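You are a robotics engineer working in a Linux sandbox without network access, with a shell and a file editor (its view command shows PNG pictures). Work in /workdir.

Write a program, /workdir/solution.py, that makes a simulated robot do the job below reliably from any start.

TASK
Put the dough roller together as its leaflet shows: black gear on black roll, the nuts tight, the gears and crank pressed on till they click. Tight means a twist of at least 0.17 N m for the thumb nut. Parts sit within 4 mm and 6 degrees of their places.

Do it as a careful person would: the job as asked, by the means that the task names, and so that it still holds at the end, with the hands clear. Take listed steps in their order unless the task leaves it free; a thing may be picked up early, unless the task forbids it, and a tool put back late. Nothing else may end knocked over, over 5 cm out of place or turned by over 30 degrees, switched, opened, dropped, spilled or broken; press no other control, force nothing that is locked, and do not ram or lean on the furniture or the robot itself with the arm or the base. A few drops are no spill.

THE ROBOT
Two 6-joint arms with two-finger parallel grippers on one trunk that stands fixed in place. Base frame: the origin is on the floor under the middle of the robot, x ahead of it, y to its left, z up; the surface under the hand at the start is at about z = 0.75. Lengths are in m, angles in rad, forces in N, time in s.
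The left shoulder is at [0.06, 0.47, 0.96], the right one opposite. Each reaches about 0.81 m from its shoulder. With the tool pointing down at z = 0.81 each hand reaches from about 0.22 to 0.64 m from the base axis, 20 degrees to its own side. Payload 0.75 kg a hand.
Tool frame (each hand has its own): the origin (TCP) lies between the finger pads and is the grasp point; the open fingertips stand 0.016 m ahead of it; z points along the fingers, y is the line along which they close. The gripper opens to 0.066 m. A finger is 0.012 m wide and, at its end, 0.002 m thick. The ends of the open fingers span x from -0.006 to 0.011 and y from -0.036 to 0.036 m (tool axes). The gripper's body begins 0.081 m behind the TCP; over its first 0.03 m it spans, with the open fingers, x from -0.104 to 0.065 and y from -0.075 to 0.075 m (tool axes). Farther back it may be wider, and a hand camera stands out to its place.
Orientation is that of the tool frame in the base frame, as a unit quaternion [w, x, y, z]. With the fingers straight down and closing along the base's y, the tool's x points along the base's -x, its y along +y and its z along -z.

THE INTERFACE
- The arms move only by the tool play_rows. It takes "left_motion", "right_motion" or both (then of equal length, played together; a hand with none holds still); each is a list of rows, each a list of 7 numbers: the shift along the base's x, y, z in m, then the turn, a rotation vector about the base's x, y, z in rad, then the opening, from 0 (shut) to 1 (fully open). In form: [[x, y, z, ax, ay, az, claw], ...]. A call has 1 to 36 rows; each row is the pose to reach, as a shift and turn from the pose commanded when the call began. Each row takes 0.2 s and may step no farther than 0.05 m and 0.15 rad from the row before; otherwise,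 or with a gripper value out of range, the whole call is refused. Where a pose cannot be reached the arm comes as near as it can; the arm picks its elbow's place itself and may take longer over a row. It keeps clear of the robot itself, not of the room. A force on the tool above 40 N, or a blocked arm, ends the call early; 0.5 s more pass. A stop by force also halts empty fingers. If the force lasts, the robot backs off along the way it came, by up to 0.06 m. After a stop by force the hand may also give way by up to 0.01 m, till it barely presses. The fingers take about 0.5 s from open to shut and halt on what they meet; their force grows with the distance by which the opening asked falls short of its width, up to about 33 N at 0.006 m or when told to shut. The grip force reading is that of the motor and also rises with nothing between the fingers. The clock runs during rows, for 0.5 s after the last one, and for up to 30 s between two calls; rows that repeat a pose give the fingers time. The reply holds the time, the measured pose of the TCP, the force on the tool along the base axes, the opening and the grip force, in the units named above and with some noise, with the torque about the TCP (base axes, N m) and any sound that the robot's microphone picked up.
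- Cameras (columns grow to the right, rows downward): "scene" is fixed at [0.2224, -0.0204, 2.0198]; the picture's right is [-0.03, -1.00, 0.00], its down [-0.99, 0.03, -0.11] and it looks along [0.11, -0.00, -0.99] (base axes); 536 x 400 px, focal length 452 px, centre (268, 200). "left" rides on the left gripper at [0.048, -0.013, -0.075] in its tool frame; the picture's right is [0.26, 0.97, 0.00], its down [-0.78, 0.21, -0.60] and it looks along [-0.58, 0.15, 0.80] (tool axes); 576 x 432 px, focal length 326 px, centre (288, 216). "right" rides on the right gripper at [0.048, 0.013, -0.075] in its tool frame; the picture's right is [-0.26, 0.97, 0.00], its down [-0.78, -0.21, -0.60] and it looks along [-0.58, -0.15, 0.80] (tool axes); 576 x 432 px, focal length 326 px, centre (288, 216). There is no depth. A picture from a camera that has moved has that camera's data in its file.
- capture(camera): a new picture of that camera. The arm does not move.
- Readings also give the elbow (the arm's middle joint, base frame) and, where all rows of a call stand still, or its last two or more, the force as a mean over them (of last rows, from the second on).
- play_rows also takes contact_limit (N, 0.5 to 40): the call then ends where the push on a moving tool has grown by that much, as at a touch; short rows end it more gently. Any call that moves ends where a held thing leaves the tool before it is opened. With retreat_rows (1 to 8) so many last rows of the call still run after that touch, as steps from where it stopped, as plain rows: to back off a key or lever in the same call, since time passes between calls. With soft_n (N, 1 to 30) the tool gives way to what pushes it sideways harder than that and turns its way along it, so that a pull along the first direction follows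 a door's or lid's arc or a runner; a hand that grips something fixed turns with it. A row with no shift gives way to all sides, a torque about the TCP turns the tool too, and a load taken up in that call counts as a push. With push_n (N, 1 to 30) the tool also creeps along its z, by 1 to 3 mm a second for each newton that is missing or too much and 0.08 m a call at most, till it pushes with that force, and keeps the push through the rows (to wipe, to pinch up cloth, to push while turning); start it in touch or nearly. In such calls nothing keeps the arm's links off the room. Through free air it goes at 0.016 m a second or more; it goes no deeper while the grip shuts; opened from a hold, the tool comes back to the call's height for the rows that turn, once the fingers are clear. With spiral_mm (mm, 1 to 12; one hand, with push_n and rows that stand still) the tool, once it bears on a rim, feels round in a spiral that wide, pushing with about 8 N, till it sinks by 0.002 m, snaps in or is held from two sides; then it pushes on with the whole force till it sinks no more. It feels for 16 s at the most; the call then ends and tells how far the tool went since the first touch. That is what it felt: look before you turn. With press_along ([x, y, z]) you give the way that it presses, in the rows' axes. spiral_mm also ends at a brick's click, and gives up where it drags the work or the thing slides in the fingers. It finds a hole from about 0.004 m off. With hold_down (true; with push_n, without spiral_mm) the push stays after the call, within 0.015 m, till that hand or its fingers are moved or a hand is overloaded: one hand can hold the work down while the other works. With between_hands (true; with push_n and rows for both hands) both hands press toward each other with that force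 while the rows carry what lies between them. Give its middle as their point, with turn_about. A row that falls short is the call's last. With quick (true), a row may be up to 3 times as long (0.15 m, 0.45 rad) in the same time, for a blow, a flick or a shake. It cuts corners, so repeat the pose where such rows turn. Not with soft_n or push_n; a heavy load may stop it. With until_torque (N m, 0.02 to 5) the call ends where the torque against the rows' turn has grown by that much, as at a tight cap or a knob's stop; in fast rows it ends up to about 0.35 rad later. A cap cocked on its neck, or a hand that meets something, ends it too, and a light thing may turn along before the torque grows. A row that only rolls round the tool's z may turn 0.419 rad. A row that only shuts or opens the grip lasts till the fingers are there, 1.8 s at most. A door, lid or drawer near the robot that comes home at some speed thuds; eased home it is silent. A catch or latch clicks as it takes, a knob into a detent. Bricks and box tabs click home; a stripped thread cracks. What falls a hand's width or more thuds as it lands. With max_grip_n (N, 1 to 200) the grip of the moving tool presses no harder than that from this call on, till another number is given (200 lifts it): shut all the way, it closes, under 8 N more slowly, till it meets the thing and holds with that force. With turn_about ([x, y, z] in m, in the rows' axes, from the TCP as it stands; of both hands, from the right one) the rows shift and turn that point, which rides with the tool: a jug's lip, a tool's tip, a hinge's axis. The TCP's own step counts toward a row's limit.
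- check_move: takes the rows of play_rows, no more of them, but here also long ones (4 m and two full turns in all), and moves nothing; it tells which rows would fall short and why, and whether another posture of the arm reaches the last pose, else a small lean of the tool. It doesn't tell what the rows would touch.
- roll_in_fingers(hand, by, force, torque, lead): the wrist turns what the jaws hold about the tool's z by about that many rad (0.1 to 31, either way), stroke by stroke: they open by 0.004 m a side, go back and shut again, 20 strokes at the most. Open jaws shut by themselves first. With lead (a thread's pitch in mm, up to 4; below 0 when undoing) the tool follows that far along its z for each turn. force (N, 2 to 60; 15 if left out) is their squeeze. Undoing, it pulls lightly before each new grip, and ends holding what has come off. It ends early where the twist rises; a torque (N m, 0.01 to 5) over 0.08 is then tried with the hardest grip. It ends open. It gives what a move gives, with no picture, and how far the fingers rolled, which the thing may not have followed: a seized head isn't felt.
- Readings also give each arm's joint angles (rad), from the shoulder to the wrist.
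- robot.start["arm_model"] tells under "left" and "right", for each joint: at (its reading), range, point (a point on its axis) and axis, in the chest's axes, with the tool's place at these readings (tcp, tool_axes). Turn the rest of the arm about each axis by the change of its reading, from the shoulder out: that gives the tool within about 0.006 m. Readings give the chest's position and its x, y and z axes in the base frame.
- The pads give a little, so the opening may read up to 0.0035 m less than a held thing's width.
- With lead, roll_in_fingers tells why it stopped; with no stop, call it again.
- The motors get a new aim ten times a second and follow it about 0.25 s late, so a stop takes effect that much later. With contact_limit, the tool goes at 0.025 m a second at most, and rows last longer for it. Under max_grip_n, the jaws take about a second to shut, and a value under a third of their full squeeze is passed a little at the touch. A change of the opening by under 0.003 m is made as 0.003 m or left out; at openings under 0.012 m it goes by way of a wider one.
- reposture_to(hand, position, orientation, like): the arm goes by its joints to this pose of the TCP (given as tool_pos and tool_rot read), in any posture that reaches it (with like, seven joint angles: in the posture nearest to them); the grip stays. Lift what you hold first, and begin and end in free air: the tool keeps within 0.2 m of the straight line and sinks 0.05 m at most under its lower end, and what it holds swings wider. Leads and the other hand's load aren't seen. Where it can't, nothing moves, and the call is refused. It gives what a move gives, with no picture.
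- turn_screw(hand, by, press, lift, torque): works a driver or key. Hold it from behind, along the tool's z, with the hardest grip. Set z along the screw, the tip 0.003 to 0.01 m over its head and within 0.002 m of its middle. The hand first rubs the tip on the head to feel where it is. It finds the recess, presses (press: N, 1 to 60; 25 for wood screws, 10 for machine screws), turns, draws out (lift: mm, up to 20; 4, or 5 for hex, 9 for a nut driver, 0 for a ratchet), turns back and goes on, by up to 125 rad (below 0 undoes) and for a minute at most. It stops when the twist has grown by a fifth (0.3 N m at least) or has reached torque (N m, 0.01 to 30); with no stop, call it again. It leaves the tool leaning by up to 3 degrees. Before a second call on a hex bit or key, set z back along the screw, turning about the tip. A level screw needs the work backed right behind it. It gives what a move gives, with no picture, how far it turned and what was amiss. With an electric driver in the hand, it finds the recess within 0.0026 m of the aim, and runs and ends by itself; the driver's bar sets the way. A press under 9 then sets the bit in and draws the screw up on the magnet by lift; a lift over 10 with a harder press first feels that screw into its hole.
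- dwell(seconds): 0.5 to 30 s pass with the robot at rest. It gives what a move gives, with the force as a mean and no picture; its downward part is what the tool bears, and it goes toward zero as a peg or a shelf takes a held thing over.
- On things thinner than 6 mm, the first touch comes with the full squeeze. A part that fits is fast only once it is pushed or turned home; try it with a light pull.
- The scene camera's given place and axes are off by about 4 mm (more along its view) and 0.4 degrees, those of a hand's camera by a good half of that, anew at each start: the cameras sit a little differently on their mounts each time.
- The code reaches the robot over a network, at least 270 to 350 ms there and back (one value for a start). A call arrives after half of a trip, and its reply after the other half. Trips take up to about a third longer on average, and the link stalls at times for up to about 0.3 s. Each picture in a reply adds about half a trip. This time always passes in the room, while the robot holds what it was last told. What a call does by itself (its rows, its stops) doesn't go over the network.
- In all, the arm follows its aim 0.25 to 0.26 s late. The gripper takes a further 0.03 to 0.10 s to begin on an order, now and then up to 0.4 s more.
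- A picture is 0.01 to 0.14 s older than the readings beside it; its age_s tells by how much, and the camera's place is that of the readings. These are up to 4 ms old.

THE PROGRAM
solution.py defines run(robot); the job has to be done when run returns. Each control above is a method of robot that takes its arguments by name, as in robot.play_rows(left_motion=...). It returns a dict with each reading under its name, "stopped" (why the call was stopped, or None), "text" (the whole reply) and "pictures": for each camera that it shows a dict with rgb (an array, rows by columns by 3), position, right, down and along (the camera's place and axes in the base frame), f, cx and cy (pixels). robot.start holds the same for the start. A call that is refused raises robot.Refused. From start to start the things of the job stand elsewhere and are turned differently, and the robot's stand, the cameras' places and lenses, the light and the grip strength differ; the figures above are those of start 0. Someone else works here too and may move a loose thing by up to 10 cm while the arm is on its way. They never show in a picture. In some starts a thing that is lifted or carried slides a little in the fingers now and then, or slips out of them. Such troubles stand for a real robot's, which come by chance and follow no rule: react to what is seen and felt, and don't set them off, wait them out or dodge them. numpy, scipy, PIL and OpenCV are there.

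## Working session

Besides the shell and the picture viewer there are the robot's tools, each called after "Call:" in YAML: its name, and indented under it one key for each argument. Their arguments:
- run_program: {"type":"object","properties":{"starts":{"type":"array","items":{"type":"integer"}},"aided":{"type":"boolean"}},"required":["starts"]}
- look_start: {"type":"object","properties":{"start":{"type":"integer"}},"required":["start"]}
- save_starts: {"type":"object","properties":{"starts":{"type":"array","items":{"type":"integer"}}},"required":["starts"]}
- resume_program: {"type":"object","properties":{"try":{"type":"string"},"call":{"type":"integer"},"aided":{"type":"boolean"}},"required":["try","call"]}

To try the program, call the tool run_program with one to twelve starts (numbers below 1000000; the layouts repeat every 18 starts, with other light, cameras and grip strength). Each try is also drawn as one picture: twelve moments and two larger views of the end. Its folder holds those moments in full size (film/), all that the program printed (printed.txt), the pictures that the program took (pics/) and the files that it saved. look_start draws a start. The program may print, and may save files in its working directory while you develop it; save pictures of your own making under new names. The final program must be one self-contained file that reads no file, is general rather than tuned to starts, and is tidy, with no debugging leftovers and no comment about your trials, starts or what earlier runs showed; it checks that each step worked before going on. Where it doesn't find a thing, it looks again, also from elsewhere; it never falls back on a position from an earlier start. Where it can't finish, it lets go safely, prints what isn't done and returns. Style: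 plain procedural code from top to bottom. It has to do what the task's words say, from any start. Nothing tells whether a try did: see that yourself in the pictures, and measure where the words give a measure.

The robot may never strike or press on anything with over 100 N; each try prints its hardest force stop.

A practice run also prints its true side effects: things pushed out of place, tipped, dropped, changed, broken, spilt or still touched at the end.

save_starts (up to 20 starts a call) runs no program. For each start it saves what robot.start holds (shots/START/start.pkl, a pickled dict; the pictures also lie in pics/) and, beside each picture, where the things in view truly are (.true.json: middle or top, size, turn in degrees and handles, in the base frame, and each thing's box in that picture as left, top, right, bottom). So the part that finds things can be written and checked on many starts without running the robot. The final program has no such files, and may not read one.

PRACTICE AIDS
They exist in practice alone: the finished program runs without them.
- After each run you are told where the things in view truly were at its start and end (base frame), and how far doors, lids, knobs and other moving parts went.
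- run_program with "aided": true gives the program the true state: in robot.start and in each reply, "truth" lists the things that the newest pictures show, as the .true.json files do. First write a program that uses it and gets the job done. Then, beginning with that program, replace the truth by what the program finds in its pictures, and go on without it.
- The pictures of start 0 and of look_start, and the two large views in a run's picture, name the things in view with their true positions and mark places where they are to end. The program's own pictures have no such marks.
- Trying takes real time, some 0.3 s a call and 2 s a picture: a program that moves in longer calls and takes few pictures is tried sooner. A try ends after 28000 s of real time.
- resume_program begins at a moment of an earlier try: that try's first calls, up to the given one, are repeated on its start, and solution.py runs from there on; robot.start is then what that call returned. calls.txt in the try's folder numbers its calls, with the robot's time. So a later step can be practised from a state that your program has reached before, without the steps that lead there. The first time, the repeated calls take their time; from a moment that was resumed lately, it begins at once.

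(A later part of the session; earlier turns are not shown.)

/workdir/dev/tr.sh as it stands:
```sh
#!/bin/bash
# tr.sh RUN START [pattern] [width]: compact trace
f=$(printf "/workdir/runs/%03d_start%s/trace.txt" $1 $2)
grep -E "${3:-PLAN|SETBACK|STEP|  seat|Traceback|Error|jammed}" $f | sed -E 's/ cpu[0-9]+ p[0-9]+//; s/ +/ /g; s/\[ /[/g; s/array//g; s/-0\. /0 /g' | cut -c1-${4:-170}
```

Call:
run_program:
  starts: [81,84,58,59,72,56,61,65,55,57,64,67]
  aided: true

```text
start 81: the program ran to its end; ended at 3264 s after 1509 calls; force stops 0; side effects: none; picture: runs/033_start81/film.png
truly, at the start (base frame, m): roller frame middle [0.504, -0.018, 0.807], turned -95.0 degrees; flour catcher middle [0.681, -0.084, 0.759], turned 106.0 degrees; finger guard middle [0.671, 0.073, 0.752], turned 37.0 degrees; feed chute middle [0.691, 0.279, 0.769], turned -121.0 degrees; bearing block middle [0.366, -0.484, 0.771], turned -37.0 degrees; clamp bar middle [0.371, -0.324, 0.768], turned -4.0 degrees; bearing block middle [0.36, -0.144, 0.763], turned 147.0 degrees; clamp bar middle [0.425, -0.4, 0.768], turned -90.0 degrees; drive roll middle [0.387, 0.31, 0.779], turned 172.0 degrees; idler roll middle [0.45, 0.316, 0.779], turned 172.0 degrees; gear cover middle [0.571, -0.525, 0.814], turned -163.0 degrees; thumb nut middle [0.475, -0.294, 0.766], turned -80.0 degrees; thumb nut middle [0.757, -0.427, 0.758], turned 11.0 degrees; thumb nut middle [0.419, -0.334, 0.766], turned 20.0 degrees; thumb nut middle [0.674, -0.378, 0.761], turned -29.0 degrees; white roll gear middle [0.495, -0.46, 0.775], turned 180.0 degrees
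truly, at the end (base frame, m): roller frame middle [0.403, 0.0, 0.807], turned -89.0 degrees; flour catcher middle [0.405, -0.002, 0.771], turned 91.0 degrees; finger guard middle [0.37, 0.001, 0.838], turned -89.0 degrees; feed chute middle [0.452, 0.002, 0.853], turned -89.0 degrees; bearing block middle [0.402, 0.071, 0.829], turned -89.0 degrees; clamp bar middle [0.403, 0.071, 0.852], turned -89.0 degrees; bearing block middle [0.405, -0.069, 0.829], turned -89.0 degrees; clamp bar middle [0.405, -0.069, 0.852], turned 91.0 degrees; drive roll middle [0.388, -0.023, 0.834], turned 1.0 degrees; idler roll middle [0.419, -0.009, 0.834], turned 1.0 degrees; gear cover middle [0.405, -0.098, 0.818], turned -89.0 degrees; thumb nut middle [0.36, -0.07, 0.858], turned -95.0 degrees; thumb nut middle [0.446, 0.071, 0.858], turned -11.0 degrees; thumb nut middle [0.448, -0.069, 0.858], turned -23.0 degrees; thumb nut middle [0.358, 0.07, 0.858], turned -50.0 degrees; hand crank middle [0.392, -0.141, 0.808], turned 1.0 degrees
not done [] 3264

start 84: the program ran to its end; ended at 3604 s after 1531 calls; force stops 0; side effects: none; picture: runs/033_start84/film.png
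truly, at the start (base frame, m): roller frame middle [0.548, 0.035, 0.807], turned -85.0 degrees; flour catcher middle [0.631, -0.186, 0.767], turned -58.0 degrees; finger guard middle [0.73, 0.306, 0.752], turned 88.0 degrees; feed chute middle [0.706, 0.173, 0.769], turned 60.0 degrees; bearing block middle [0.4, -0.057, 0.763], turned 22.0 degrees; clamp bar middle [0.41, -0.244, 0.768], turned -166.0 degrees; bearing block middle [0.442, -0.522, 0.767], turned -153.0 degrees; clamp bar middle [0.483, -0.345, 0.768], turned -90.0 degrees; drive roll middle [0.411, 0.321, 0.779], turned 178.0 degrees; idler roll middle [0.473, 0.333, 0.779], turned 178.0 degrees; gear cover middle [0.801, -0.404, 0.806], turned 131.0 degrees; thumb nut middle [0.604, -0.577, 0.758], turned -108.0 degrees; thumb nut middle [0.443, -0.435, 0.766], turned -88.0 degrees; thumb nut middle [0.621, -0.494, 0.766], turned -18.0 degrees; thumb nut middle [0.682, -0.392, 0.766], turned -180.0 degrees; white roll gear middle [0.554, -0.405, 0.775], turned 180.0 degrees
truly, at the end (base frame, m): roller frame middle [0.416, 0.003, 0.807], turned -89.0 degrees; flour catcher middle [0.418, 0.003, 0.771], turned -89.0 degrees; finger guard middle [0.764, 0.353, 0.752], turned 167.0 degrees; feed chute middle [0.464, 0.003, 0.853], turned -89.0 degrees; bearing block middle [0.418, -0.066, 0.829], turned -89.0 degrees; clamp bar middle [0.415, 0.073, 0.852], turned 91.0 degrees; bearing block middle [0.414, 0.073, 0.829], turned -88.0 degrees; clamp bar middle [0.418, -0.066, 0.852], turned 91.0 degrees; drive roll middle [0.401, -0.021, 0.834], turned 2.0 degrees; idler roll middle [0.432, -0.006, 0.834], turned 1.0 degrees; gear cover middle [0.418, -0.095, 0.818], turned -89.0 degrees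; thumb nut middle [0.458, 0.074, 0.858], turned -12.0 degrees; thumb nut middle [0.373, -0.068, 0.858], turned 112.0 degrees; thumb nut middle [0.461, -0.066, 0.858], turned -91.0 degrees; thumb nut middle [0.37, 0.072, 0.858], turned 67.0 degrees; white roll gear middle [0.403, -0.093, 0.834], turned 2.0 degrees
not done ['guard'] 3604

start 58: the program ran to its end; ended at 3010 s after 1420 calls; force stops 0; side effects: none; picture: runs/033_start58/film.png
truly, at the start (base frame, m): roller frame middle [0.467, -0.006, 0.807], turned -85.0 degrees; flour catcher middle [0.518, -0.23, 0.767], turned -166.0 degrees; finger guard middle [0.31, -0.059, 0.752], turned 117.0 degrees; feed chute middle [0.607, 0.282, 0.774], turned 127.0 degrees; bearing block middle [0.35, -0.205, 0.77], turned -16.0 degrees; clamp bar middle [0.309, -0.516, 0.768], turned -108.0 degrees; bearing block middle [0.734, -0.387, 0.763], turned 29.0 degrees; clamp bar middle [0.375, -0.4, 0.768], turned -90.0 degrees; drive roll middle [0.303, 0.274, 0.779], turned -180.0 degrees; idler roll middle [0.365, 0.289, 0.779], turned -180.0 degrees; gear cover middle [0.685, -0.594, 0.806], turned -176.0 degrees; thumb nut middle [0.516, -0.458, 0.766], turned -58.0 degrees; thumb nut middle [0.393, -0.609, 0.758], turned 147.0 degrees; thumb nut middle [0.293, -0.257, 0.766], turned -89.0 degrees; thumb nut middle [0.28, -0.645, 0.758], turned -167.0 degrees; white roll gear middle [0.445, -0.46, 0.775], turned 180.0 degrees
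truly, at the end (base frame, m): roller frame middle [0.403, -0.002, 0.807], turned -91.0 degrees; flour catcher middle [0.405, -0.003, 0.771], turned 90.0 degrees; finger guard middle [0.37, -0.001, 0.838], turned -91.0 degrees; feed chute middle [0.452, -0.003, 0.853], turned -91.0 degrees; bearing block middle [0.403, -0.072, 0.829], turned -91.0 degrees; clamp bar middle [0.404, 0.067, 0.852], turned 90.0 degrees; bearing block middle [0.403, 0.068, 0.829], turned 90.0 degrees; clamp bar middle [0.403, -0.071, 0.852], turned -90.0 degrees; drive roll middle [0.387, -0.026, 0.834], turned 0.0 degrees; idler roll middle [0.418, -0.012, 0.834], turned 0.0 degrees; gear cover middle [0.402, -0.1, 0.818], turned -91.0 degrees; thumb nut middle [0.446, -0.073, 0.858], turned -72.0 degrees; thumb nut middle [0.358, -0.072, 0.858], turned -122.0 degrees; thumb nut middle [0.36, 0.068, 0.858], turned -87.0 degrees; thumb nut middle [0.448, 0.067, 0.858], turned -58.0 degrees; white roll gear middle [0.387, -0.098, 0.834], turned 179.0 degrees
not done [] 3010

start 59: the program ran to its end; ended at 2821 s after 1359 calls; force stops 0; side effects: none; picture: runs/033_start59/film.png
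truly, at the start (base frame, m): roller frame middle [0.522, -0.029, 0.807], turned -84.0 degrees; flour catcher middle [0.722, -0.234, 0.764], turned -175.0 degrees; finger guard middle [0.602, 0.377, 0.756], turned -3.0 degrees; feed chute middle [0.67, 0.274, 0.769], turned -60.0 degrees; bearing block middle [0.36, 0.015, 0.763], turned -136.0 degrees; clamp bar middle [0.322, -0.565, 0.76], turned -6.0 degrees; bearing block middle [0.565, -0.516, 0.771], turned 176.0 degrees; clamp bar middle [0.452, -0.371, 0.768], turned -91.0 degrees; drive roll middle [0.368, 0.274, 0.779], turned -179.0 degrees; idler roll middle [0.43, 0.289, 0.779], turned -179.0 degrees; gear cover middle [0.491, -0.609, 0.806], turned 89.0 degrees; thumb nut middle [0.432, -0.326, 0.766], turned 14.0 degrees; thumb nut middle [0.356, -0.275, 0.762], turned -123.0 degrees; thumb nut middle [0.565, -0.448, 0.766], turned -154.0 degrees; thumb nut middle [0.416, -0.566, 0.758], turned 39.0 degrees; white roll gear middle [0.521, -0.432, 0.775], turned 179.0 degrees
truly, at the end (base frame, m): roller frame middle [0.409, -0.009, 0.807], turned -89.0 degrees; flour catcher middle [0.409, -0.011, 0.771], turned 91.0 degrees; finger guard middle [0.376, -0.009, 0.837], turned -89.0 degrees; feed chute middle [0.458, -0.009, 0.853], turned -89.0 degrees; bearing block middle [0.408, 0.062, 0.829], turned 91.0 degrees; clamp bar middle [0.409, 0.062, 0.852], turned 91.0 degrees; bearing block middle [0.41, -0.078, 0.829], turned 91.0 degrees; clamp bar middle [0.41, -0.078, 0.852], turned -89.0 degrees; drive roll middle [0.393, -0.032, 0.834], turned 9.0 degrees; idler roll middle [0.425, -0.019, 0.834], turned 1.0 degrees; gear cover middle [0.411, -0.107, 0.818], turned -89.0 degrees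; thumb nut middle [0.366, -0.079, 0.858], turned 18.0 degrees; thumb nut middle [0.452, 0.062, 0.858], turned 27.0 degrees; thumb nut middle [0.454, -0.078, 0.858], turned 83.0 degrees; thumb nut middle [0.364, 0.061, 0.858], turned 123.0 degrees; white roll gear middle [0.395, -0.104, 0.834], turned -179.0 degrees
not done [] 2820

start 72: the program ran to its end; ended at 3204 s after 1487 calls; force stops 1, the hardest at 40 N; side effects: none; picture: runs/033_start72/film.png
truly, at the start (base frame, m): roller frame middle [0.452, 0.04, 0.807], turned -89.0 degrees; flour catcher middle [0.514, -0.195, 0.767], turned 61.0 degrees; finger guard middle [0.631, 0.026, 0.752], turned 146.0 degrees; feed chute middle [0.594, 0.238, 0.778], turned 112.0 degrees; bearing block middle [0.306, 0.051, 0.763], turned 67.0 degrees; clamp bar middle [0.325, -0.482, 0.768], turned 82.0 degrees; bearing block middle [0.375, -0.245, 0.771], turned -90.0 degrees; clamp bar middle [0.375, -0.35, 0.768], turned -90.0 degrees; drive roll middle [0.327, 0.353, 0.779], turned 175.0 degrees; idler roll middle [0.39, 0.361, 0.779], turned 175.0 degrees; gear cover middle [0.592, -0.579, 0.766], turned -127.0 degrees; thumb nut middle [0.664, -0.347, 0.758], turned -6.0 degrees; thumb nut middle [0.303, -0.224, 0.766], turned -46.0 degrees; thumb nut middle [0.307, -0.123, 0.758], turned 148.0 degrees; thumb nut middle [0.587, -0.4, 0.766], turned 174.0 degrees; white roll gear middle [0.445, -0.41, 0.775], turned -180.0 degrees
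truly, at the end (base frame, m): roller frame middle [0.41, 0.006, 0.807], turned -92.0 degrees; flour catcher middle [0.411, 0.004, 0.771], turned 87.0 degrees; finger guard middle [0.376, 0.007, 0.837], turned -92.0 degrees; feed chute middle [0.458, 0.004, 0.853], turned -92.0 degrees; bearing block middle [0.412, 0.076, 0.829], turned 88.0 degrees; clamp bar middle [0.413, 0.076, 0.852], turned -92.0 degrees; bearing block middle [0.408, -0.064, 0.829], turned 88.0 degrees; clamp bar middle [0.408, -0.064, 0.852], turned -92.0 degrees; drive roll middle [0.393, -0.017, 0.834], turned -2.0 degrees; idler roll middle [0.425, -0.005, 0.834], turned -1.0 degrees; gear cover middle [0.406, -0.092, 0.818], turned -92.0 degrees; thumb nut middle [0.456, 0.074, 0.858], turned -166.0 degrees; thumb nut middle [0.451, -0.066, 0.858], turned -100.0 degrees; thumb nut middle [0.363, -0.063, 0.858], turned -10.0 degrees; thumb nut middle [0.368, 0.077, 0.858], turned 60.0 degrees; white roll gear middle [0.391, -0.089, 0.834], turned -2.0 degrees
not done [] 3204

start 56: the program ran to its end; ended at 3257 s after 1514 calls; force stops 0; side effects: none; picture: runs/033_start56/film.png
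truly, at the start (base frame, m): roller frame middle [0.462, 0.05, 0.807], turned -88.0 degrees; flour catcher middle [0.623, -0.127, 0.764], turned -14.0 degrees; finger guard middle [0.671, 0.253, 0.752], turned -99.0 degrees; feed chute middle [0.563, 0.331, 0.803], turned -87.0 degrees; bearing block middle [0.303, -0.22, 0.771], turned -153.0 degrees; clamp bar middle [0.399, -0.25, 0.768], turned -73.0 degrees; bearing block middle [0.304, -0.066, 0.763], turned -55.0 degrees; clamp bar middle [0.373, -0.356, 0.768], turned -90.0 degrees; drive roll middle [0.315, 0.316, 0.779], turned -176.0 degrees; idler roll middle [0.376, 0.334, 0.779], turned -176.0 degrees; gear cover middle [0.293, -0.457, 0.814], turned 155.0 degrees; thumb nut middle [0.466, -0.372, 0.766], turned 117.0 degrees; thumb nut middle [0.403, -0.546, 0.758], turned -1.0 degrees; thumb nut middle [0.663, -0.441, 0.758], turned -162.0 degrees; thumb nut middle [0.407, -0.133, 0.758], turned -23.0 degrees; white roll gear middle [0.444, -0.415, 0.775], turned -180.0 degrees
truly, at the end (base frame, m): roller frame middle [0.396, 0.008, 0.807], turned -91.0 degrees; flour catcher middle [0.395, 0.007, 0.771], turned -91.0 degrees; finger guard middle [0.362, 0.008, 0.838], turned -91.0 degrees; feed chute middle [0.444, 0.007, 0.853], turned -91.0 degrees; bearing block middle [0.397, 0.079, 0.829], turned -91.0 degrees; clamp bar middle [0.395, -0.061, 0.852], turned -91.0 degrees; bearing block middle [0.395, -0.061, 0.829], turned 89.0 degrees; clamp bar middle [0.397, 0.078, 0.852], turned 89.0 degrees; drive roll middle [0.38, -0.015, 0.834], turned -1.0 degrees; idler roll middle [0.411, -0.002, 0.834], turned -1.0 degrees; gear cover middle [0.394, -0.09, 0.818], turned -91.0 degrees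; thumb nut middle [0.35, -0.061, 0.858], turned -99.0 degrees; thumb nut middle [0.438, -0.063, 0.858], turned 84.0 degrees; thumb nut middle [0.353, 0.079, 0.858], turned 60.0 degrees; thumb nut middle [0.441, 0.077, 0.858], turned -171.0 degrees; hand crank middle [0.381, -0.133, 0.808], turned -1.0 degrees
not done [] 3257

start 61: the program ran to its end; ended at 4518 s after 2103 calls; force stops 0; side effects: none; picture: runs/033_start61/film.png
truly, at the start (base frame, m): roller frame middle [0.464, 0.044, 0.807], turned -96.0 degrees; flour catcher middle [0.57, -0.196, 0.767], turned -178.0 degrees; finger guard middle [0.705, 0.325, 0.752], turned -100.0 degrees; feed chute middle [0.633, 0.162, 0.765], turned 124.0 degrees; bearing block middle [0.29, -0.178, 0.771], turned -128.0 degrees; clamp bar middle [0.425, -0.53, 0.764], turned -120.0 degrees; bearing block middle [0.724, -0.286, 0.763], turned 4.0 degrees; clamp bar middle [0.375, -0.35, 0.768], turned -90.0 degrees; drive roll middle [0.315, 0.334, 0.779], turned -178.0 degrees; idler roll middle [0.376, 0.35, 0.779], turned -178.0 degrees; gear cover middle [0.44, -0.181, 0.814], turned -10.0 degrees; thumb nut middle [0.431, -0.286, 0.766], turned 91.0 degrees; thumb nut middle [0.564, -0.446, 0.766], turned -22.0 degrees; thumb nut middle [0.534, -0.599, 0.758], turned 148.0 degrees; thumb nut middle [0.368, -0.282, 0.766], turned -73.0 degrees; white roll gear middle [0.445, -0.41, 0.775], turned -180.0 degrees
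truly, at the end (base frame, m): roller frame middle [0.409, 0.014, 0.807], turned -94.0 degrees; flour catcher middle [0.41, 0.012, 0.771], turned 86.0 degrees; finger guard middle [0.375, 0.015, 0.838], turned -94.0 degrees; feed chute middle [0.458, 0.01, 0.853], turned -94.0 degrees; bearing block middle [0.405, -0.055, 0.829], turned -94.0 degrees; clamp bar middle [0.413, 0.084, 0.852], turned 86.0 degrees; clamp bar middle [0.405, -0.055, 0.852], turned -93.0 degrees; drive roll middle [0.392, -0.009, 0.834], turned -3.0 degrees; idler roll middle [0.424, 0.002, 0.834], turned -3.0 degrees; gear cover middle [0.402, -0.084, 0.818], turned -94.0 degrees; thumb nut middle [0.37, 0.087, 0.858], turned -139.0 degrees; thumb nut middle [0.36, -0.053, 0.858], turned 21.0 degrees; thumb nut middle [0.457, 0.081, 0.858], turned -101.0 degrees; thumb nut middle [0.448, -0.059, 0.858], turned 103.0 degrees; white roll gear middle [0.387, -0.08, 0.834], turned 177.0 degrees; black roll gear middle [0.419, -0.083, 0.834], turned -3.0 degrees
not done [] 4518

start 65: the program ran to its end; ended at 2804 s after 1296 calls; force stops 0; side effects: none; picture: runs/033_start65/film.png
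truly, at the start (base frame, m): roller frame middle [0.447, 0.042, 0.807], turned -89.0 degrees; flour catcher middle [0.577, -0.543, 0.763], turned -96.0 degrees; finger guard middle [0.651, 0.074, 0.752], turned -62.0 degrees; feed chute middle [0.612, 0.388, 0.775], turned -171.0 degrees; bearing block middle [0.295, 0.095, 0.763], turned 104.0 degrees; clamp bar middle [0.616, -0.194, 0.768], turned -110.0 degrees; bearing block middle [0.311, -0.104, 0.763], turned 81.0 degrees; clamp bar middle [0.375, -0.35, 0.768], turned -90.0 degrees; drive roll middle [0.303, 0.334, 0.779], turned 178.0 degrees; idler roll middle [0.366, 0.346, 0.779], turned 178.0 degrees; gear cover middle [0.738, -0.296, 0.806], turned 7.0 degrees; thumb nut middle [0.496, -0.193, 0.766], turned -74.0 degrees; thumb nut middle [0.46, -0.53, 0.758], turned 62.0 degrees; thumb nut middle [0.572, -0.26, 0.766], turned 81.0 degrees; thumb nut middle [0.401, -0.296, 0.766], turned 28.0 degrees; white roll gear middle [0.445, -0.41, 0.775], turned 180.0 degrees
truly, at the end (base frame, m): roller frame middle [0.398, 0.011, 0.807], turned -92.0 degrees; flour catcher middle [0.397, 0.009, 0.771], turned -92.0 degrees; finger guard middle [0.364, 0.011, 0.838], turned -92.0 degrees; feed chute middle [0.446, 0.009, 0.853], turned -91.0 degrees; bearing block middle [0.399, 0.081, 0.829], turned 89.0 degrees; clamp bar middle [0.399, 0.081, 0.852], turned -92.0 degrees; bearing block middle [0.396, -0.059, 0.829], turned 88.0 degrees; clamp bar middle [0.396, -0.058, 0.852], turned 88.0 degrees; drive roll middle [0.381, -0.012, 0.834], turned -1.0 degrees; idler roll middle [0.412, 0.001, 0.834], turned -1.0 degrees; gear cover middle [0.395, -0.087, 0.818], turned -92.0 degrees; thumb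 nut middle [0.44, -0.06, 0.858], turned -70.0 degrees; thumb nut middle [0.443, 0.08, 0.858], turned -172.0 degrees; thumb nut middle [0.355, 0.082, 0.858], turned -54.0 degrees; thumb nut middle [0.352, -0.058, 0.858], turned -98.0 degrees; white roll gear middle [0.379, -0.084, 0.834], turned 179.0 degrees
not done [] 2804

start 55: the program ran to its end; ended at 3848 s after 1725 calls; force stops 0; side effects: none; picture: runs/033_start55/film.png
truly, at the start (base frame, m): roller frame middle [0.577, 0.015, 0.807], turned -84.0 degrees; flour catcher middle [0.722, -0.203, 0.766], turned 77.0 degrees; finger guard middle [0.572, 0.438, 0.756], turned 15.0 degrees; feed chute middle [0.663, 0.42, 0.785], turned 119.0 degrees; bearing block middle [0.76, -0.348, 0.763], turned 41.0 degrees; clamp bar middle [0.644, -0.514, 0.766], turned -117.0 degrees; bearing block middle [0.544, -0.229, 0.771], turned -164.0 degrees; clamp bar middle [0.475, -0.35, 0.768], turned -90.0 degrees; drive roll middle [0.42, 0.324, 0.779], turned -177.0 degrees; idler roll middle [0.481, 0.341, 0.779], turned -177.0 degrees; gear cover middle [0.554, -0.582, 0.806], turned 93.0 degrees; thumb nut middle [0.439, -0.049, 0.758], turned 56.0 degrees; thumb nut middle [0.63, -0.401, 0.766], turned 94.0 degrees; thumb nut middle [0.388, -0.322, 0.766], turned 41.0 degrees; thumb nut middle [0.453, -0.387, 0.766], turned -83.0 degrees; white roll gear middle [0.545, -0.41, 0.775], turned 180.0 degrees
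truly, at the end (base frame, m): roller frame middle [0.415, 0.0, 0.807], turned -90.0 degrees; flour catcher middle [0.417, -0.001, 0.771], turned 90.0 degrees; finger guard middle [0.381, 0.0, 0.837], turned -90.0 degrees; feed chute middle [0.464, 0.0, 0.853], turned -90.0 degrees; bearing block middle [0.414, 0.07, 0.829], turned 90.0 degrees; clamp bar middle [0.415, 0.071, 0.852], turned -90.0 degrees; bearing block middle [0.415, -0.069, 0.829], turned 90.0 degrees; clamp bar middle [0.414, -0.069, 0.852], turned 90.0 degrees; drive roll middle [0.399, -0.024, 0.834], turned -180.0 degrees; idler roll middle [0.43, -0.01, 0.834], turned 1.0 degrees; gear cover middle [0.415, -0.098, 0.818], turned -90.0 degrees; thumb nut middle [0.371, -0.07, 0.858], turned -108.0 degrees; thumb nut middle [0.458, 0.07, 0.858], turned 175.0 degrees; thumb nut middle [0.37, 0.07, 0.858], turned -35.0 degrees; thumb nut middle [0.459, -0.07, 0.858], turned 116.0 degrees; hand crank middle [0.402, -0.142, 0.808], turned 1.0 degrees
not done [] 3848

start 57: the program ran to its end; ended at 3303 s after 1504 calls; force stops 0; side effects: none; picture: runs/033_start57/film.png
truly, at the start (base frame, m): roller frame middle [0.525, 0.04, 0.807], turned -90.0 degrees; flour catcher middle [0.627, -0.169, 0.767], turned -67.0 degrees; finger guard middle [0.526, 0.197, 0.762], turned -169.0 degrees; feed chute middle [0.386, 0.169, 0.781], turned -13.0 degrees; bearing block middle [0.369, -0.018, 0.763], turned 92.0 degrees; clamp bar middle [0.385, -0.156, 0.768], turned 78.0 degrees; bearing block middle [0.693, -0.333, 0.769], turned -24.0 degrees; clamp bar middle [0.442, -0.326, 0.768], turned -87.0 degrees; drive roll middle [0.368, 0.317, 0.779], turned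 180.0 degrees; idler roll middle [0.43, 0.33, 0.779], turned 180.0 degrees; gear cover middle [0.589, -0.437, 0.814], turned 172.0 degrees; thumb nut middle [0.353, -0.08, 0.758], turned -33.0 degrees; thumb nut middle [0.545, -0.284, 0.766], turned 141.0 degrees; thumb nut middle [0.505, -0.115, 0.762], turned -11.0 degrees; thumb nut middle [0.679, -0.481, 0.762], turned 4.0 degrees; white roll gear middle [0.515, -0.382, 0.775], turned -177.0 degrees
truly, at the end (base frame, m): roller frame middle [0.398, 0.007, 0.807], turned -91.0 degrees; flour catcher middle [0.398, 0.006, 0.771], turned -91.0 degrees; finger guard middle [0.364, 0.008, 0.838], turned -91.0 degrees; feed chute middle [0.447, 0.005, 0.853], turned -91.0 degrees; bearing block middle [0.397, -0.063, 0.829], turned -91.0 degrees; clamp bar middle [0.398, 0.078, 0.852], turned -91.0 degrees; bearing block middle [0.398, 0.077, 0.829], turned -91.0 degrees; clamp bar middle [0.398, -0.062, 0.852], turned -91.0 degrees; drive roll middle [0.381, -0.016, 0.834], turned 0.0 degrees; idler roll middle [0.412, -0.003, 0.834], turned 0.0 degrees; gear cover middle [0.396, -0.091, 0.818], turned -91.0 degrees; thumb nut middle [0.441, -0.064, 0.858], turned -23.0 degrees; thumb nut middle [0.353, -0.062, 0.858], turned -22.0 degrees; thumb nut middle [0.355, 0.078, 0.858], turned 53.0 degrees; thumb nut middle [0.443, 0.076, 0.858], turned 83.0 degrees; black roll gear middle [0.412, -0.089, 0.834], turned 180.0 degrees
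not done [] 3303

start 64: the program ran to its end; ended at 3561 s after 1520 calls; force stops 0; side effects: none; picture: runs/033_start64/film.png
truly, at the start (base frame, m): roller frame middle [0.522, -0.027, 0.807], turned -92.0 degrees; flour catcher middle [0.365, -0.05, 0.759], turned 162.0 degrees; finger guard middle [0.517, 0.392, 0.756], turned 30.0 degrees; feed chute middle [0.665, 0.236, 0.782], turned 65.0 degrees; bearing block middle [0.328, -0.285, 0.769], turned -25.0 degrees; clamp bar middle [0.425, -0.35, 0.768], turned -90.0 degrees; bearing block middle [0.714, -0.163, 0.763], turned 28.0 degrees; clamp bar middle [0.425, -0.4, 0.768], turned -90.0 degrees; drive roll middle [0.379, 0.259, 0.779], turned -174.0 degrees; idler roll middle [0.439, 0.28, 0.779], turned -174.0 degrees; gear cover middle [0.509, -0.267, 0.814], turned 147.0 degrees; thumb nut middle [0.322, -0.162, 0.758], turned 21.0 degrees; thumb nut middle [0.4, -0.615, 0.758], turned -109.0 degrees; thumb nut middle [0.6, -0.593, 0.758], turned 52.0 degrees; thumb nut middle [0.684, -0.436, 0.762], turned 83.0 degrees; white roll gear middle [0.495, -0.46, 0.775], turned 180.0 degrees
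truly, at the end (base frame, m): roller frame middle [0.404, -0.007, 0.807], turned -90.0 degrees; flour catcher middle [0.404, -0.009, 0.771], turned 90.0 degrees; finger guard middle [0.371, -0.008, 0.838], turned -90.0 degrees; feed chute middle [0.454, -0.006, 0.853], turned -90.0 degrees; bearing block middle [0.405, -0.077, 0.829], turned 90.0 degrees; clamp bar middle [0.405, 0.063, 0.852], turned -90.0 degrees; bearing block middle [0.404, 0.063, 0.829], turned -89.0 degrees; clamp bar middle [0.406, -0.077, 0.852], turned 90.0 degrees; drive roll middle [0.389, -0.031, 0.834], turned -180.0 degrees; idler roll middle [0.42, -0.018, 0.834], turned 1.0 degrees; gear cover middle [0.405, -0.106, 0.818], turned -90.0 degrees; thumb nut middle [0.361, -0.078, 0.858], turned -8.0 degrees; thumb nut middle [0.36, 0.062, 0.858], turned 52.0 degrees; thumb nut middle [0.449, -0.077, 0.858], turned -69.0 degrees; thumb nut middle [0.448, 0.063, 0.858], turned 132.0 degrees; white roll gear middle [0.389, -0.103, 0.834], turned 1.0 degrees
not done [] 3560

start 67: the program ran to its end; ended at 3585 s after 1714 calls; force stops 0; side effects: none; picture: runs/033_start67/film.png
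truly, at the start (base frame, m): roller frame middle [0.557, 0.042, 0.807], turned -86.0 degrees; flour catcher middle [0.534, -0.192, 0.767], turned -38.0 degrees; finger guard middle [0.514, 0.41, 0.772], turned 88.0 degrees; feed chute middle [0.747, 0.424, 0.769], turned -40.0 degrees; bearing block middle [0.41, -0.09, 0.763], turned -46.0 degrees; clamp bar middle [0.734, -0.198, 0.766], turned 138.0 degrees; bearing block middle [0.746, -0.338, 0.766], turned 49.0 degrees; clamp bar middle [0.475, -0.35, 0.768], turned -90.0 degrees; drive roll middle [0.408, 0.338, 0.779], turned -179.0 degrees; idler roll middle [0.469, 0.353, 0.779], turned -179.0 degrees; gear cover middle [0.689, -0.452, 0.814], turned 104.0 degrees; thumb nut middle [0.476, -0.58, 0.758], turned 62.0 degrees; thumb nut middle [0.483, -0.529, 0.758], turned 164.0 degrees; thumb nut middle [0.412, -0.565, 0.758], turned 56.0 degrees; thumb nut middle [0.672, -0.543, 0.758], turned 90.0 degrees; white roll gear middle [0.545, -0.41, 0.775], turned 180.0 degrees
truly, at the end (base frame, m): roller frame middle [0.417, 0.005, 0.807], turned -89.0 degrees; flour catcher middle [0.42, 0.005, 0.771], turned 91.0 degrees; finger guard middle [0.384, 0.005, 0.838], turned -89.0 degrees; feed chute middle [0.467, 0.005, 0.853], turned -89.0 degrees; bearing block middle [0.418, -0.065, 0.829], turned -89.0 degrees; clamp bar middle [0.417, 0.074, 0.852], turned 91.0 degrees; bearing block middle [0.416, 0.075, 0.829], turned 91.0 degrees; clamp bar middle [0.419, -0.065, 0.852], turned -89.0 degrees; drive roll middle [0.401, -0.019, 0.834], turned 1.0 degrees; idler roll middle [0.432, -0.006, 0.834], turned 1.0 degrees; gear cover middle [0.419, -0.093, 0.818], turned -89.0 degrees; thumb nut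 middle [0.372, 0.074, 0.858], turned -171.0 degrees; thumb nut middle [0.374, -0.066, 0.858], turned 1.0 degrees; thumb nut middle [0.462, -0.064, 0.858], turned -153.0 degrees; thumb nut middle [0.46, 0.076, 0.858], turned 114.0 degrees; white roll gear middle [0.403, -0.091, 0.834], turned 177.0 degrees
not done [] 3585
```

```bash
cd /workdir; dev/tr.sh 33 84 'guard|PUSH|pushing|strokes|GIVEN' 220 | tail -70
```

```text
[1367 3107s] pushing [2.4 0.26 4.61] F [0.6, 1.4, 3.0] T [-0.01, -0.11, 0.01] w 0.0 g 23.1
[1374 3128s] inspect guard 0.8 at [744. 286. 752.] up [-0.01 -0.9 0.43] err [-1. -1. 0.] tilt 64
[1374 3128s] PLAN guard inf
[1374 3128s] strokes 61 inf -6 0.6
[1374 3128s] PUSH guard left [18.85 28.62 0. 0 0. -11.59] [0.55 -0.06 -0.83] [-7.98 1.2 62.72]
[1378 3152s] pushing [0.55 -1.16 0.93] F [4.6, -1.5, -0.8] T [0.03, 0.06, 0.03] w 0.0 g 25.6
[1379 3154s] pushing [-0.48 0.46 0.46] F [-1.1, 0.3, 0.0] T [0.03, 0.05, 0.0] w 0.0 g 25.2
[1380 3158s] pushing [0.54 -1.53 3.16] F [-2.0, 1.8, 0.4] T [-0.01, 0.06, -0.02] w 0.0 g 25.3
[1386 3168s] inspect guard 0.81 at [758. 315. 752.] up [-0.01 -0.9 0.44] err [-1. -1. -0.] tilt 64
[1386 3168s] PLAN guard inf
[1386 3168s] strokes 73 inf 21 -0.2
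[1386 3168s] PUSH guard left [-10.6 -13.22 0. 0 0 12.93] [0.56 -0.25 -0.79] [37.09 -8.4 17.83]
[1390 3197s] pushing [-1.03 0.66 -1.61] F [-5.4, -0.2, 0.1] T [-0.05, -0.03, 0.03] w 0.0 g 24.8
[1391 3199s] pushing [-0.01 -0.82 -3.79] F [5.1, 0.0, -1.3] T [0.02, 0.1, -0.04] w 0.0 g 23.8
[1392 3202s] pushing [2.16 0.99 3.49] F [0.3, 0.2, 0.7] T [-0.02, -0.12, 0.03] w 0.0 g 24.3
[1398 3211s] inspect guard 0.82 at [747. 308. 752.] up [-0.01 -0.89 0.46] err [-1. -1. 0.] tilt 64
[1398 3211s] PLAN guard inf
[1398 3211s] strokes 75 inf 22 -0.2
[1398 3211s] PUSH guard left [9.61 28.39 0. 0 0. 7.3 ] [0.63 -0.12 -0.77] [-27.72 7.57 64.29]
[1403 3244s] pushing [1.19 -0.26 2.24] F [1.1, -0.2, -0.1] T [0.0, 0.09, -0.02] w 0.0 g 24.7
[1404 3246s] pushing [0.03 -0.89 0.64] F [1.9, -0.4, -0.5] T [-0.01, 0.09, 0.02] w 0.0 g 24.2
[1405 3249s] pushing [1.02 -1.68 4.91] F [0.4, -0.2, 0.5] T [0.04, 0.08, 0.01] w 0.0 g 24.3
[1411 3260s] inspect guard 0.8 at [760. 327. 751.] up [-0.01 -0.89 0.45] err [-1. -2. -1.] tilt 64
[1411 3260s] PLAN guard inf
[1411 3260s] strokes 80 3.6 27 -0.3
[1411 3260s] strokes 80 inf 27 -0.3
[1411 3260s] PUSH guard left [-12.1 -8.9 0. 0 0 16.26] [0.62 -0.27 -0.74] [46.94 -9.1 14.12]
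[1416 3285s] pushing [0.66 -0.98 1.68] F [1.6, 0.7, -0.1] T [0.02, 0.06, 0.0] w 0.0 g 24.7
[1417 3287s] pushing [0.02 0.14 -2.67] F [3.4, 0.6, -0.9] T [-0.04, 0.04, -0.01] w 0.0 g 24.8
[1418 3290s] pushing [0.94 -0.49 -0.59] F [2.9, -0.6, -1.0] T [-0.02, 0.05, -0.07] w 0.0 g 24.5
[1424 3306s] inspect guard 0.76 at [753. 310. 751.] up [-0.01 -0.9 0.43] err [0. -1. -1.] tilt 64
[1424 3306s] PLAN guard inf
[1424 3306s] strokes 37 inf 46 -0.7
[1424 3306s] PUSH guard left [12.06 49.78 0. 0. 0. 1.26] [0.58 -0.09 -0.81] [-10.55 9.07 64.61]
[1428 3329s] pushing [0.43 -0.1 0.93] F [3.2, -2.0, -1.2] T [0.03, 0.09, -0.01] w 0.0 g 23.2
[1429 3331s] pushing [-0.75 -1.14 -2.25] F [0.4, -0.6, -1.3] T [-0.02, -0.1, 0.01] w 0.0 g 23.6
[1430 3335s] pushing [0.36 -2.57 0.45] F [1.9, -0.8, -1.1] T [0.04, 0.0, 0.02] w 0.0 g 23.3
[1437 3353s] inspect guard 0.72 at [773. 353. 752.] up [-0.01 -0.9 0.43] err [0 -1. 0.] tilt 64
[1437 3353s] PLAN guard inf
[1437 3353s] strokes 76 2.5 8 0.2
[1437 3353s] strokes 76 3.2 8 0.2
[1437 3353s] strokes 76 6.7 8 0.2
[1437 3353s] strokes 76 inf 8 0.2
[1437 3353s] PUSH guard left [2.57 27.39 0. 0 0. -13.29] [0.61 0.05 -0.79] [3.17 4.93 63.39]
[1441 3371s] pushing [0.73 -0.24 3.81] F [0.2, 0.8, 0.3] T [-0.04, 0.02, 0.01] w 0.0 g 25.4
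[1442 3373s] pushing [-0.41 -0.1 -1.74] F [1.5, -0.6, -0.8] T [-0.02, -0.03, -0.01] w 0.0 g 26.0
[1443 3377s] pushing [1.73 0.06 -0.37] F [5.9, -1.2, -1.0] T [0.03, 0.09, 0.03] w 0.0 g 25.6
[1449 3387s] inspect guard 0.79 at [782. 377. 752.] up [-0.01 -0.9 0.44] err [0 -2. 0.] tilt 64
[1449 3387s] PLAN guard inf
[1449 3387s] strokes 110 2.7 53 -0.7
[1449 3387s] strokes 110 3.1 53 -0.7
[1449 3387s] strokes 110 3.2 53 -0.7
[1449 3387s] strokes 110 4.1 53 -0.7
[1449 3387s] PUSH guard left [-13.84 -3.14 0. 0 0. 13.81] [0.63 -0.29 -0.72] [48.16 -8.98 14.56]
[1453 3413s] pushing [0.56 -0.2 1.8 ] F [-2.3, -0.8, -0.1] T [0.01, -0.06, 0.04] w 0.0 g 25.9
[1454 3415s] pushing [-0.27 -1.88 -2.51] F [6.3, 0.0, -1.0] T [0.01, 0.06, -0.05] w 0.0 g 25.4
[1455 3418s] pushing [0.09 -1.75 -2.94] F [4.8, 0.9, -0.8] T [-0.01, 0.05, -0.08] w 0.0 g 25.9
[1461 3431s] inspect guard 0.8 at [776. 362. 751.] up [-0.02 -0.89 0.45] err [0. -2. -1.] tilt 64
[1461 3431s] PLAN guard inf
[1461 3431s] strokes 86 2.5 41 -0.7
[1461 3431s] strokes 86 3.8 41 -0.7
[1461 3431s] strokes 86 5.3 41 -0.7
[1461 3431s] strokes 86 5.3 41 -0.7
[1461 3431s] strokes 86 6.8 41 -0.7
[1461 3431s] strokes 86 inf 41 -0.7
[1461 3431s] PUSH guard left [-30.47 0.28 0. 0. 0 14.11] [0.54 -0.04 -0.84] [29.38 -7.9 18.1 ]
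[1464 3451s] pushing [0.8 0.51 1.97] F [7.6, -1.1, -0.7] T [0.0, 0.11, 0.0] w 0.0 g 26.0
[1465 3453s] pushing [-0.49 0.52 -0.71] F [-4.7, 0.9, -0.7] T [0.0, -0.06, -0.05] w 0.0 g 25.4
[1466 3456s] pushing [1.25 -1.53 -0.58] F [1.8, 0.4, -0.7] T [-0.02, -0.03, 0.01] w 0.0 g 26.2
[1468 3460s] GIVEN UP guard
```

```bash
cd /workdir && for s in 81 84 58 59 72 56 61 65 55 57 64 67; do echo "== $s"; grep -h "SETBACK\|NOT DONE\|ERROR\|FRAME MOVED\|thud\|play_rows [a-z]*force\|PUSH" runs/033_start$s/trace.txt | cut -c1-150; done
```

```text
== 81
[687 1512s cpu86 p157] STEP nut NOT DONE
[845 1801s cpu92 p175] STEP nut NOT DONE
[1017 2111s cpu100 p196] SETBACK the white gear has slipped out of the fingers
[1235 2575s cpu129 p242] PUSH guard left  [ -2.21  10.16   0.     0.    -0.   -13.89] [ 0.52 -0.51 -0.69] [-57.69  -9.15  26.13]
[1246 2609s cpu139 p244] PUSH guard left  [-25.86   4.6    0.     0.    -0.   -14.5 ] [ 0.51 -0.44 -0.74] [-37.01  -9.74  29.37]
[1258 2655s cpu151 p246] PUSH guard left  [-34.93 -47.79   0.     0.    -0.   -20.63] [ 0.66 -0.3  -0.69] [43.    7.82 63.62]
[1275 2714s cpu168 p251] PUSH guard left  [-13.81  41.49   0.     0.     0.   -34.12] [ 0.69 -0.08 -0.72] [-40.24  -8.62  25.47]
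== 84
[695 1572s cpu89 p170] STEP nut NOT DONE
[850 1851s cpu95 p188] STEP nut NOT DONE
[1227 2618s cpu134 p249] PUSH guard left drag [ 0.68 94.98  0.    0.    0.    0.  ] [ 0.43 -0.16 -0.89] [-34.69 -11.72  50.91]
[1255 2706s cpu153 p257] PUSH guard left  [18.23  3.58  0.    0.    0.   17.57] [ 0.56 -0.49 -0.67] [-31.02   1.69  63.79]
[1269 2759s cpu166 p259] PUSH guard left  [ -1.08 -13.5    0.    -0.    -0.     7.96] [ 0.47 -0.07 -0.88] [58.77 -5.12 27.46]
[1281 2805s cpu179 p261] PUSH guard left  [  3.66  11.59   0.    -0.    -0.   -14.06] [ 0.61 -0.43 -0.67] [36.08  0.79 61.82]
[1296 2856s cpu191 p263] PUSH guard left drag [-17.33  46.13   0.     0.     0.     0.  ] [ 0.44 -0.22 -0.87] [ 16.25 -11.72  58.29]
[1323 2945s cpu209 p272] PUSH guard left  [-4.52 -7.48  0.   -0.    0.   11.38] [ 0.45 -0.22 -0.87] [59.57 -0.29 42.31]
[1335 2987s cpu220 p274] PUSH guard left drag [-12.95  58.67   0.     0.     0.     0.  ] [ 0.68  0.19 -0.71] [ 27.27 -13.54  36.97]
[1347 3032s cpu233 p276] PUSH guard left  [ 17.79  22.62   0.     0.     0.   -13.43] [ 0.45 -0.55 -0.7 ] [-12.58   8.69  63.02]
[1360 3081s cpu243 p278] PUSH guard left  [-20.64  -5.9    0.    -0.     0.    20.84] [ 0.65  0.17 -0.74] [43.59 -9.64 23.09]
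[1374 3128s cpu255 p280] PUSH guard left  [ 18.85  28.62   0.    -0.     0.   -11.59] [ 0.55 -0.06 -0.83] [-7.98  1.2  62.72]
[1386 3168s cpu266 p282] PUSH guard left  [-10.6  -13.22   0.    -0.    -0.    12.93] [ 0.56 -0.25 -0.79] [37.09 -8.4  17.83]
[1398 3211s cpu278 p284] PUSH guard left  [ 9.61 28.39  0.   -0.    0.    7.3 ] [ 0.63 -0.12 -0.77] [-27.72   7.57  64.29]
[1411 3260s cpu288 p286] PUSH guard left  [-12.1   -8.9    0.    -0.    -0.    16.26] [ 0.62 -0.27 -0.74] [46.94 -9.1  14.12]
[1424 3306s cpu299 p288] PUSH guard left  [12.06 49.78  0.    0.    0.    1.26] [ 0.58 -0.09 -0.81] [-10.55   9.07  64.61]
[1437 3353s cpu308 p290] PUSH guard left  [  2.57  27.39   0.    -0.     0.   -13.29] [ 0.61  0.05 -0.79] [ 3.17  4.93 63.39]
[1449 3387s cpu318 p292] PUSH guard left  [-13.84  -3.14   0.    -0.     0.    13.81] [ 0.63 -0.29 -0.72] [48.16 -8.98 14.56]
[1461 3431s cpu326 p294] PUSH guard left  [-30.47   0.28   0.     0.    -0.    14.11] [ 0.54 -0.04 -0.84] [29.38 -7.9  18.1 ]
== 58
[230 557s cpu71 p65] PUSH block right  [-6.85 53.97  0.   -0.    0.   41.53] [ 0.67 -0.14 -0.73] [-18.13 -41.81  26.  ]
[257 647s cpu92 p74] PUSH block right  [-3.02 47.92  0.   -0.    0.   48.65] [ 0.6   0.23 -0.77] [-18.66 -41.11  24.7 ]
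[272 707s cpu108 p76] PUSH block right  [-25.03  49.11   0.     0.    -0.    28.67] [ 0.55  0.36 -0.75] [-15.22 -49.54  12.23]
[804 1796s cpu143 p172] STEP nut NOT DONE
[956 2078s cpu149 p190] STEP nut NOT DONE
[1312 2771s cpu166 p238] SETBACK stopped: stopped in row 4 (right hand): the held thing left the tool; the commanded pose is now the measured one
[1312 2771s cpu166 p238] RECOVERY SETBACK the guard has slipped out of the fingers
== 59
[703 1549s cpu98 p156] STEP nut NOT DONE
[867 1846s cpu105 p176] STEP nut NOT DONE
== 72
[259 650s cpu62 p72] SETBACK stopped: stopped in row 7 (left hand): the held thing left the tool; the commanded pose is now the measured one
[259 650s cpu62 p72] RECOVERY SETBACK the block has slipped out of the fingers
[732 1618s cpu99 p178] STEP nut NOT DONE
[893 1913s cpu105 p196] STEP nut NOT DONE
[1169 2443s cpu121 p237] SETBACK stopped: stopped in row 5 (right hand): the held thing left the tool; the commanded pose is now the measured one
[1169 2443s cpu121 p237] RECOVERY SETBACK the cover has slipped out of the fingers
[1301 2735s cpu153 p262] PUSH guard left drag [-30.62  11.11   0.     0.     0.     0.  ] [ 0.32 -0.7  -0.63] [ 19.37 -11.89  46.02]
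[1313 2784s cpu183 p264] PUSH guard left  [ 16.16   8.98   0.     0.    -0.   -11.65] [ 0.21 -0.47 -0.86] [18.58 19.28 74.14]
[1325 2845s cpu210 p266] PUSH guard left drag [-20.68  15.96   0.     0.     0.     0.  ] [ 0.37 -0.71 -0.6 ] [ 26.25 -12.63  58.7 ]
[1358 2952s cpu212 p270] SETBACK stopped: stopped in row 6 (left hand): the held thing left the tool; the commanded pose is now the measured one
[1358 2952s cpu212 p270] RECOVERY SETBACK the guard has slipped out of the fingers
== 56
[94 280s cpu41 p33] SETBACK the nut is not where it was
[870 1891s cpu100 p196] STEP nut NOT DONE
[1146 2419s cpu117 p237] SETBACK stopped: stopped in row 5 (left hand): the held thing left the tool; the commanded pose is now the measured one
[1146 2419s cpu117 p237] RECOVERY SETBACK the cover has slipped out of the fingers
[1335 2846s cpu134 p269] SETBACK the fingers missed the guard
[1350 2878s cpu136 p273] SETBACK the fingers missed the guard
[1354 2884s cpu156 p275] PUSH guard left drag [ 7.71 42.29  0.    0.    0.    0.  ] [ 0.07 -0.03 -1.  ] [ -0.54 -10.98  12.22]
== 61
[217 547s cpu71 p60] PUSH block right  [-53.4  -53.09   0.     0.     0.   -34.06] [ 0.62  0.27 -0.73] [24.92 15.65 26.  ]
[437 1033s cpu89 p100] SETBACK the block has turned too far in the fingers
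[592 1389s cpu109 p145] STEP block NOT DONE
[1055 2364s cpu145 p238] STEP nut NOT DONE
[1237 2704s cpu152 p263] STEP nut NOT DONE
[1814 3854s cpu183 p333] SETBACK the cover does not go in
[1968 4203s cpu211 p358] PUSH guard left  [-46.89  24.59   0.     0.     0.    30.27] [ 0.42 -0.24 -0.88] [-2.85 10.35 71.81]
== 65
[665 1524s cpu91 p163] STEP nut NOT DONE
[820 1816s cpu97 p181] STEP nut NOT DONE
== 55
[259 638s cpu70 p71] PUSH block right drag [  4.75 -76.27   0.     0.     0.     0.  ] [ 0.73  0.05 -0.68] [11.5   6.   38.03]
[284 721s cpu87 p79] PUSH block right drag [  5.63 -47.27   0.     0.     0.     0.  ] [ 0.71  0.18 -0.68] [-4.72 -4.6  37.  ]
[309 803s cpu103 p87] PUSH block right  [  1.53 -39.27   0.     0.    -0.    37.42] [ 0.55  0.35 -0.76] [28.57 32.45 24.7 ]
[322 851s cpu120 p89] PUSH block right drag [ -2.07 -60.38   0.     0.     0.     0.  ] [ 0.74  0.26 -0.62] [-11.5   -4.    38.35]
[349 942s cpu139 p97] PUSH block right drag [ 10.28 -70.79   0.     0.     0.     0.  ] [ 0.7   0.36 -0.61] [ 3.07 10.1  37.7 ]
[375 1035s cpu156 p105] PUSH block right  [ -1.33 -74.83   0.    -0.     0.    27.62] [ 0.66  0.18 -0.73] [25.93 13.03 23.86]
[388 1085s cpu171 p107] PUSH block right  [ -1.17 -49.85   0.     0.    -0.    13.79] [ 0.7  -0.06 -0.72] [23.68  7.46 26.  ]
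[454 1267s cpu184 p126] SETBACK stopped: stopped in row 5 (right hand): the arm was blocked; the commanded pose is now the measured one
[734 1834s cpu205 p186] SETBACK stopped: stopped in row 5 (right hand): the held thing left the tool; the commanded pose is now the measured one
[734 1834s cpu205 p186] RECOVERY SETBACK the bar has slipped out of the fingers
[1030 2485s cpu227 p241] STEP nut NOT DONE
[1185 2764s cpu233 p259] STEP nut NOT DONE
[1495 3346s cpu246 p296] SETBACK stopped: stopped in row 6 (right hand): the held thing left the tool; the commanded pose is now the measured one
[1495 3346s cpu246 p296] RECOVERY SETBACK the crank has slipped out of the fingers
[1587 3557s cpu252 p317] SETBACK the guard has turned too far in the fingers
== 57
[81 255s cpu35 p28] SETBACK the fingers missed the guard
[85 262s cpu63 p30] PUSH guard left drag [41.71 -9.77  0.    0.    0.    0.  ] [ 0.18 -0.03 -0.98] [-4.06 -9.51 37.59]
[372 942s cpu122 p99] PUSH block right  [ 20.75 -19.57   0.     0.     0.   -49.32] [ 0.48 -0.12 -0.87] [ 23.17 -20.89   0.61]
[403 1037s cpu124 p104] SETBACK stopped: stopped in row 6 (right hand): the arm was blocked; the commanded pose is now the measured one
[838 1959s cpu162 p193] STEP nut NOT DONE
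[1045 2373s cpu182 p225] STEP nut NOT DONE
== 64
[260 674s cpu65 p72] PUSH block right drag [-89.69  50.61   0.     0.     0.     0.  ] [ 0.76  0.27 -0.6 ] [  0.37 -21.    38.13]
[286 762s cpu81 p80] PUSH block right drag [-29.86  35.55   0.     0.     0.     0.  ] [ 0.8   0.21 -0.55] [-11.5   31.57  38.56]
[302 832s cpu96 p82] PUSH block right drag [-62.93  13.74   0.     0.     0.     0.  ] [ 0.7   0.17 -0.69] [-8.6  29.6  37.06]
[327 910s cpu117 p90] PUSH block right drag [-74.73  33.52   0.     0.     0.     0.  ] [ 0.7   0.28 -0.66] [11.5  -1.12 37.71]
[352 992s cpu140 p98] PUSH block right  [-44.8   60.33   0.    -0.     0.    -9.09] [ 0.58  0.47 -0.67] [-19.09  45.29  24.7 ]
[364 1051s cpu157 p100] PUSH block right  [-34.17 -49.22   0.    -0.     0.   -54.24] [ 0.71  0.24 -0.66] [28.57 -7.63 26.  ]
[393 1156s cpu183 p108] PUSH block right  [-19.3  -38.03   0.    -0.     0.   -41.36] [ 0.73  0.21 -0.65] [-29.34   0.74  26.  ]
[407 1214s cpu207 p110] PUSH block right  [-28.7   29.16   0.     0.     0.   -39.95] [ 0.73  0.01 -0.68] [ 37.78 -53.94  22.39]
[884 2269s cpu248 p203] STEP nut NOT DONE
[1058 2614s cpu258 p228] STEP nut NOT DONE
== 67
[283 677s cpu76 p71] PUSH block right  [ 24.78 -41.75   0.     0.    -0.    37.86] [ 0.7  -0.03 -0.71] [-20.95 -42.88  21.31]
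[733 1640s cpu118 p164] STEP nut NOT DONE
[904 1940s cpu125 p182] STEP nut NOT DONE
[1083 2285s cpu132 p200] STEP nut NOT DONE
[1343 2766s cpu145 p235] SETBACK the fingers missed the cover
```

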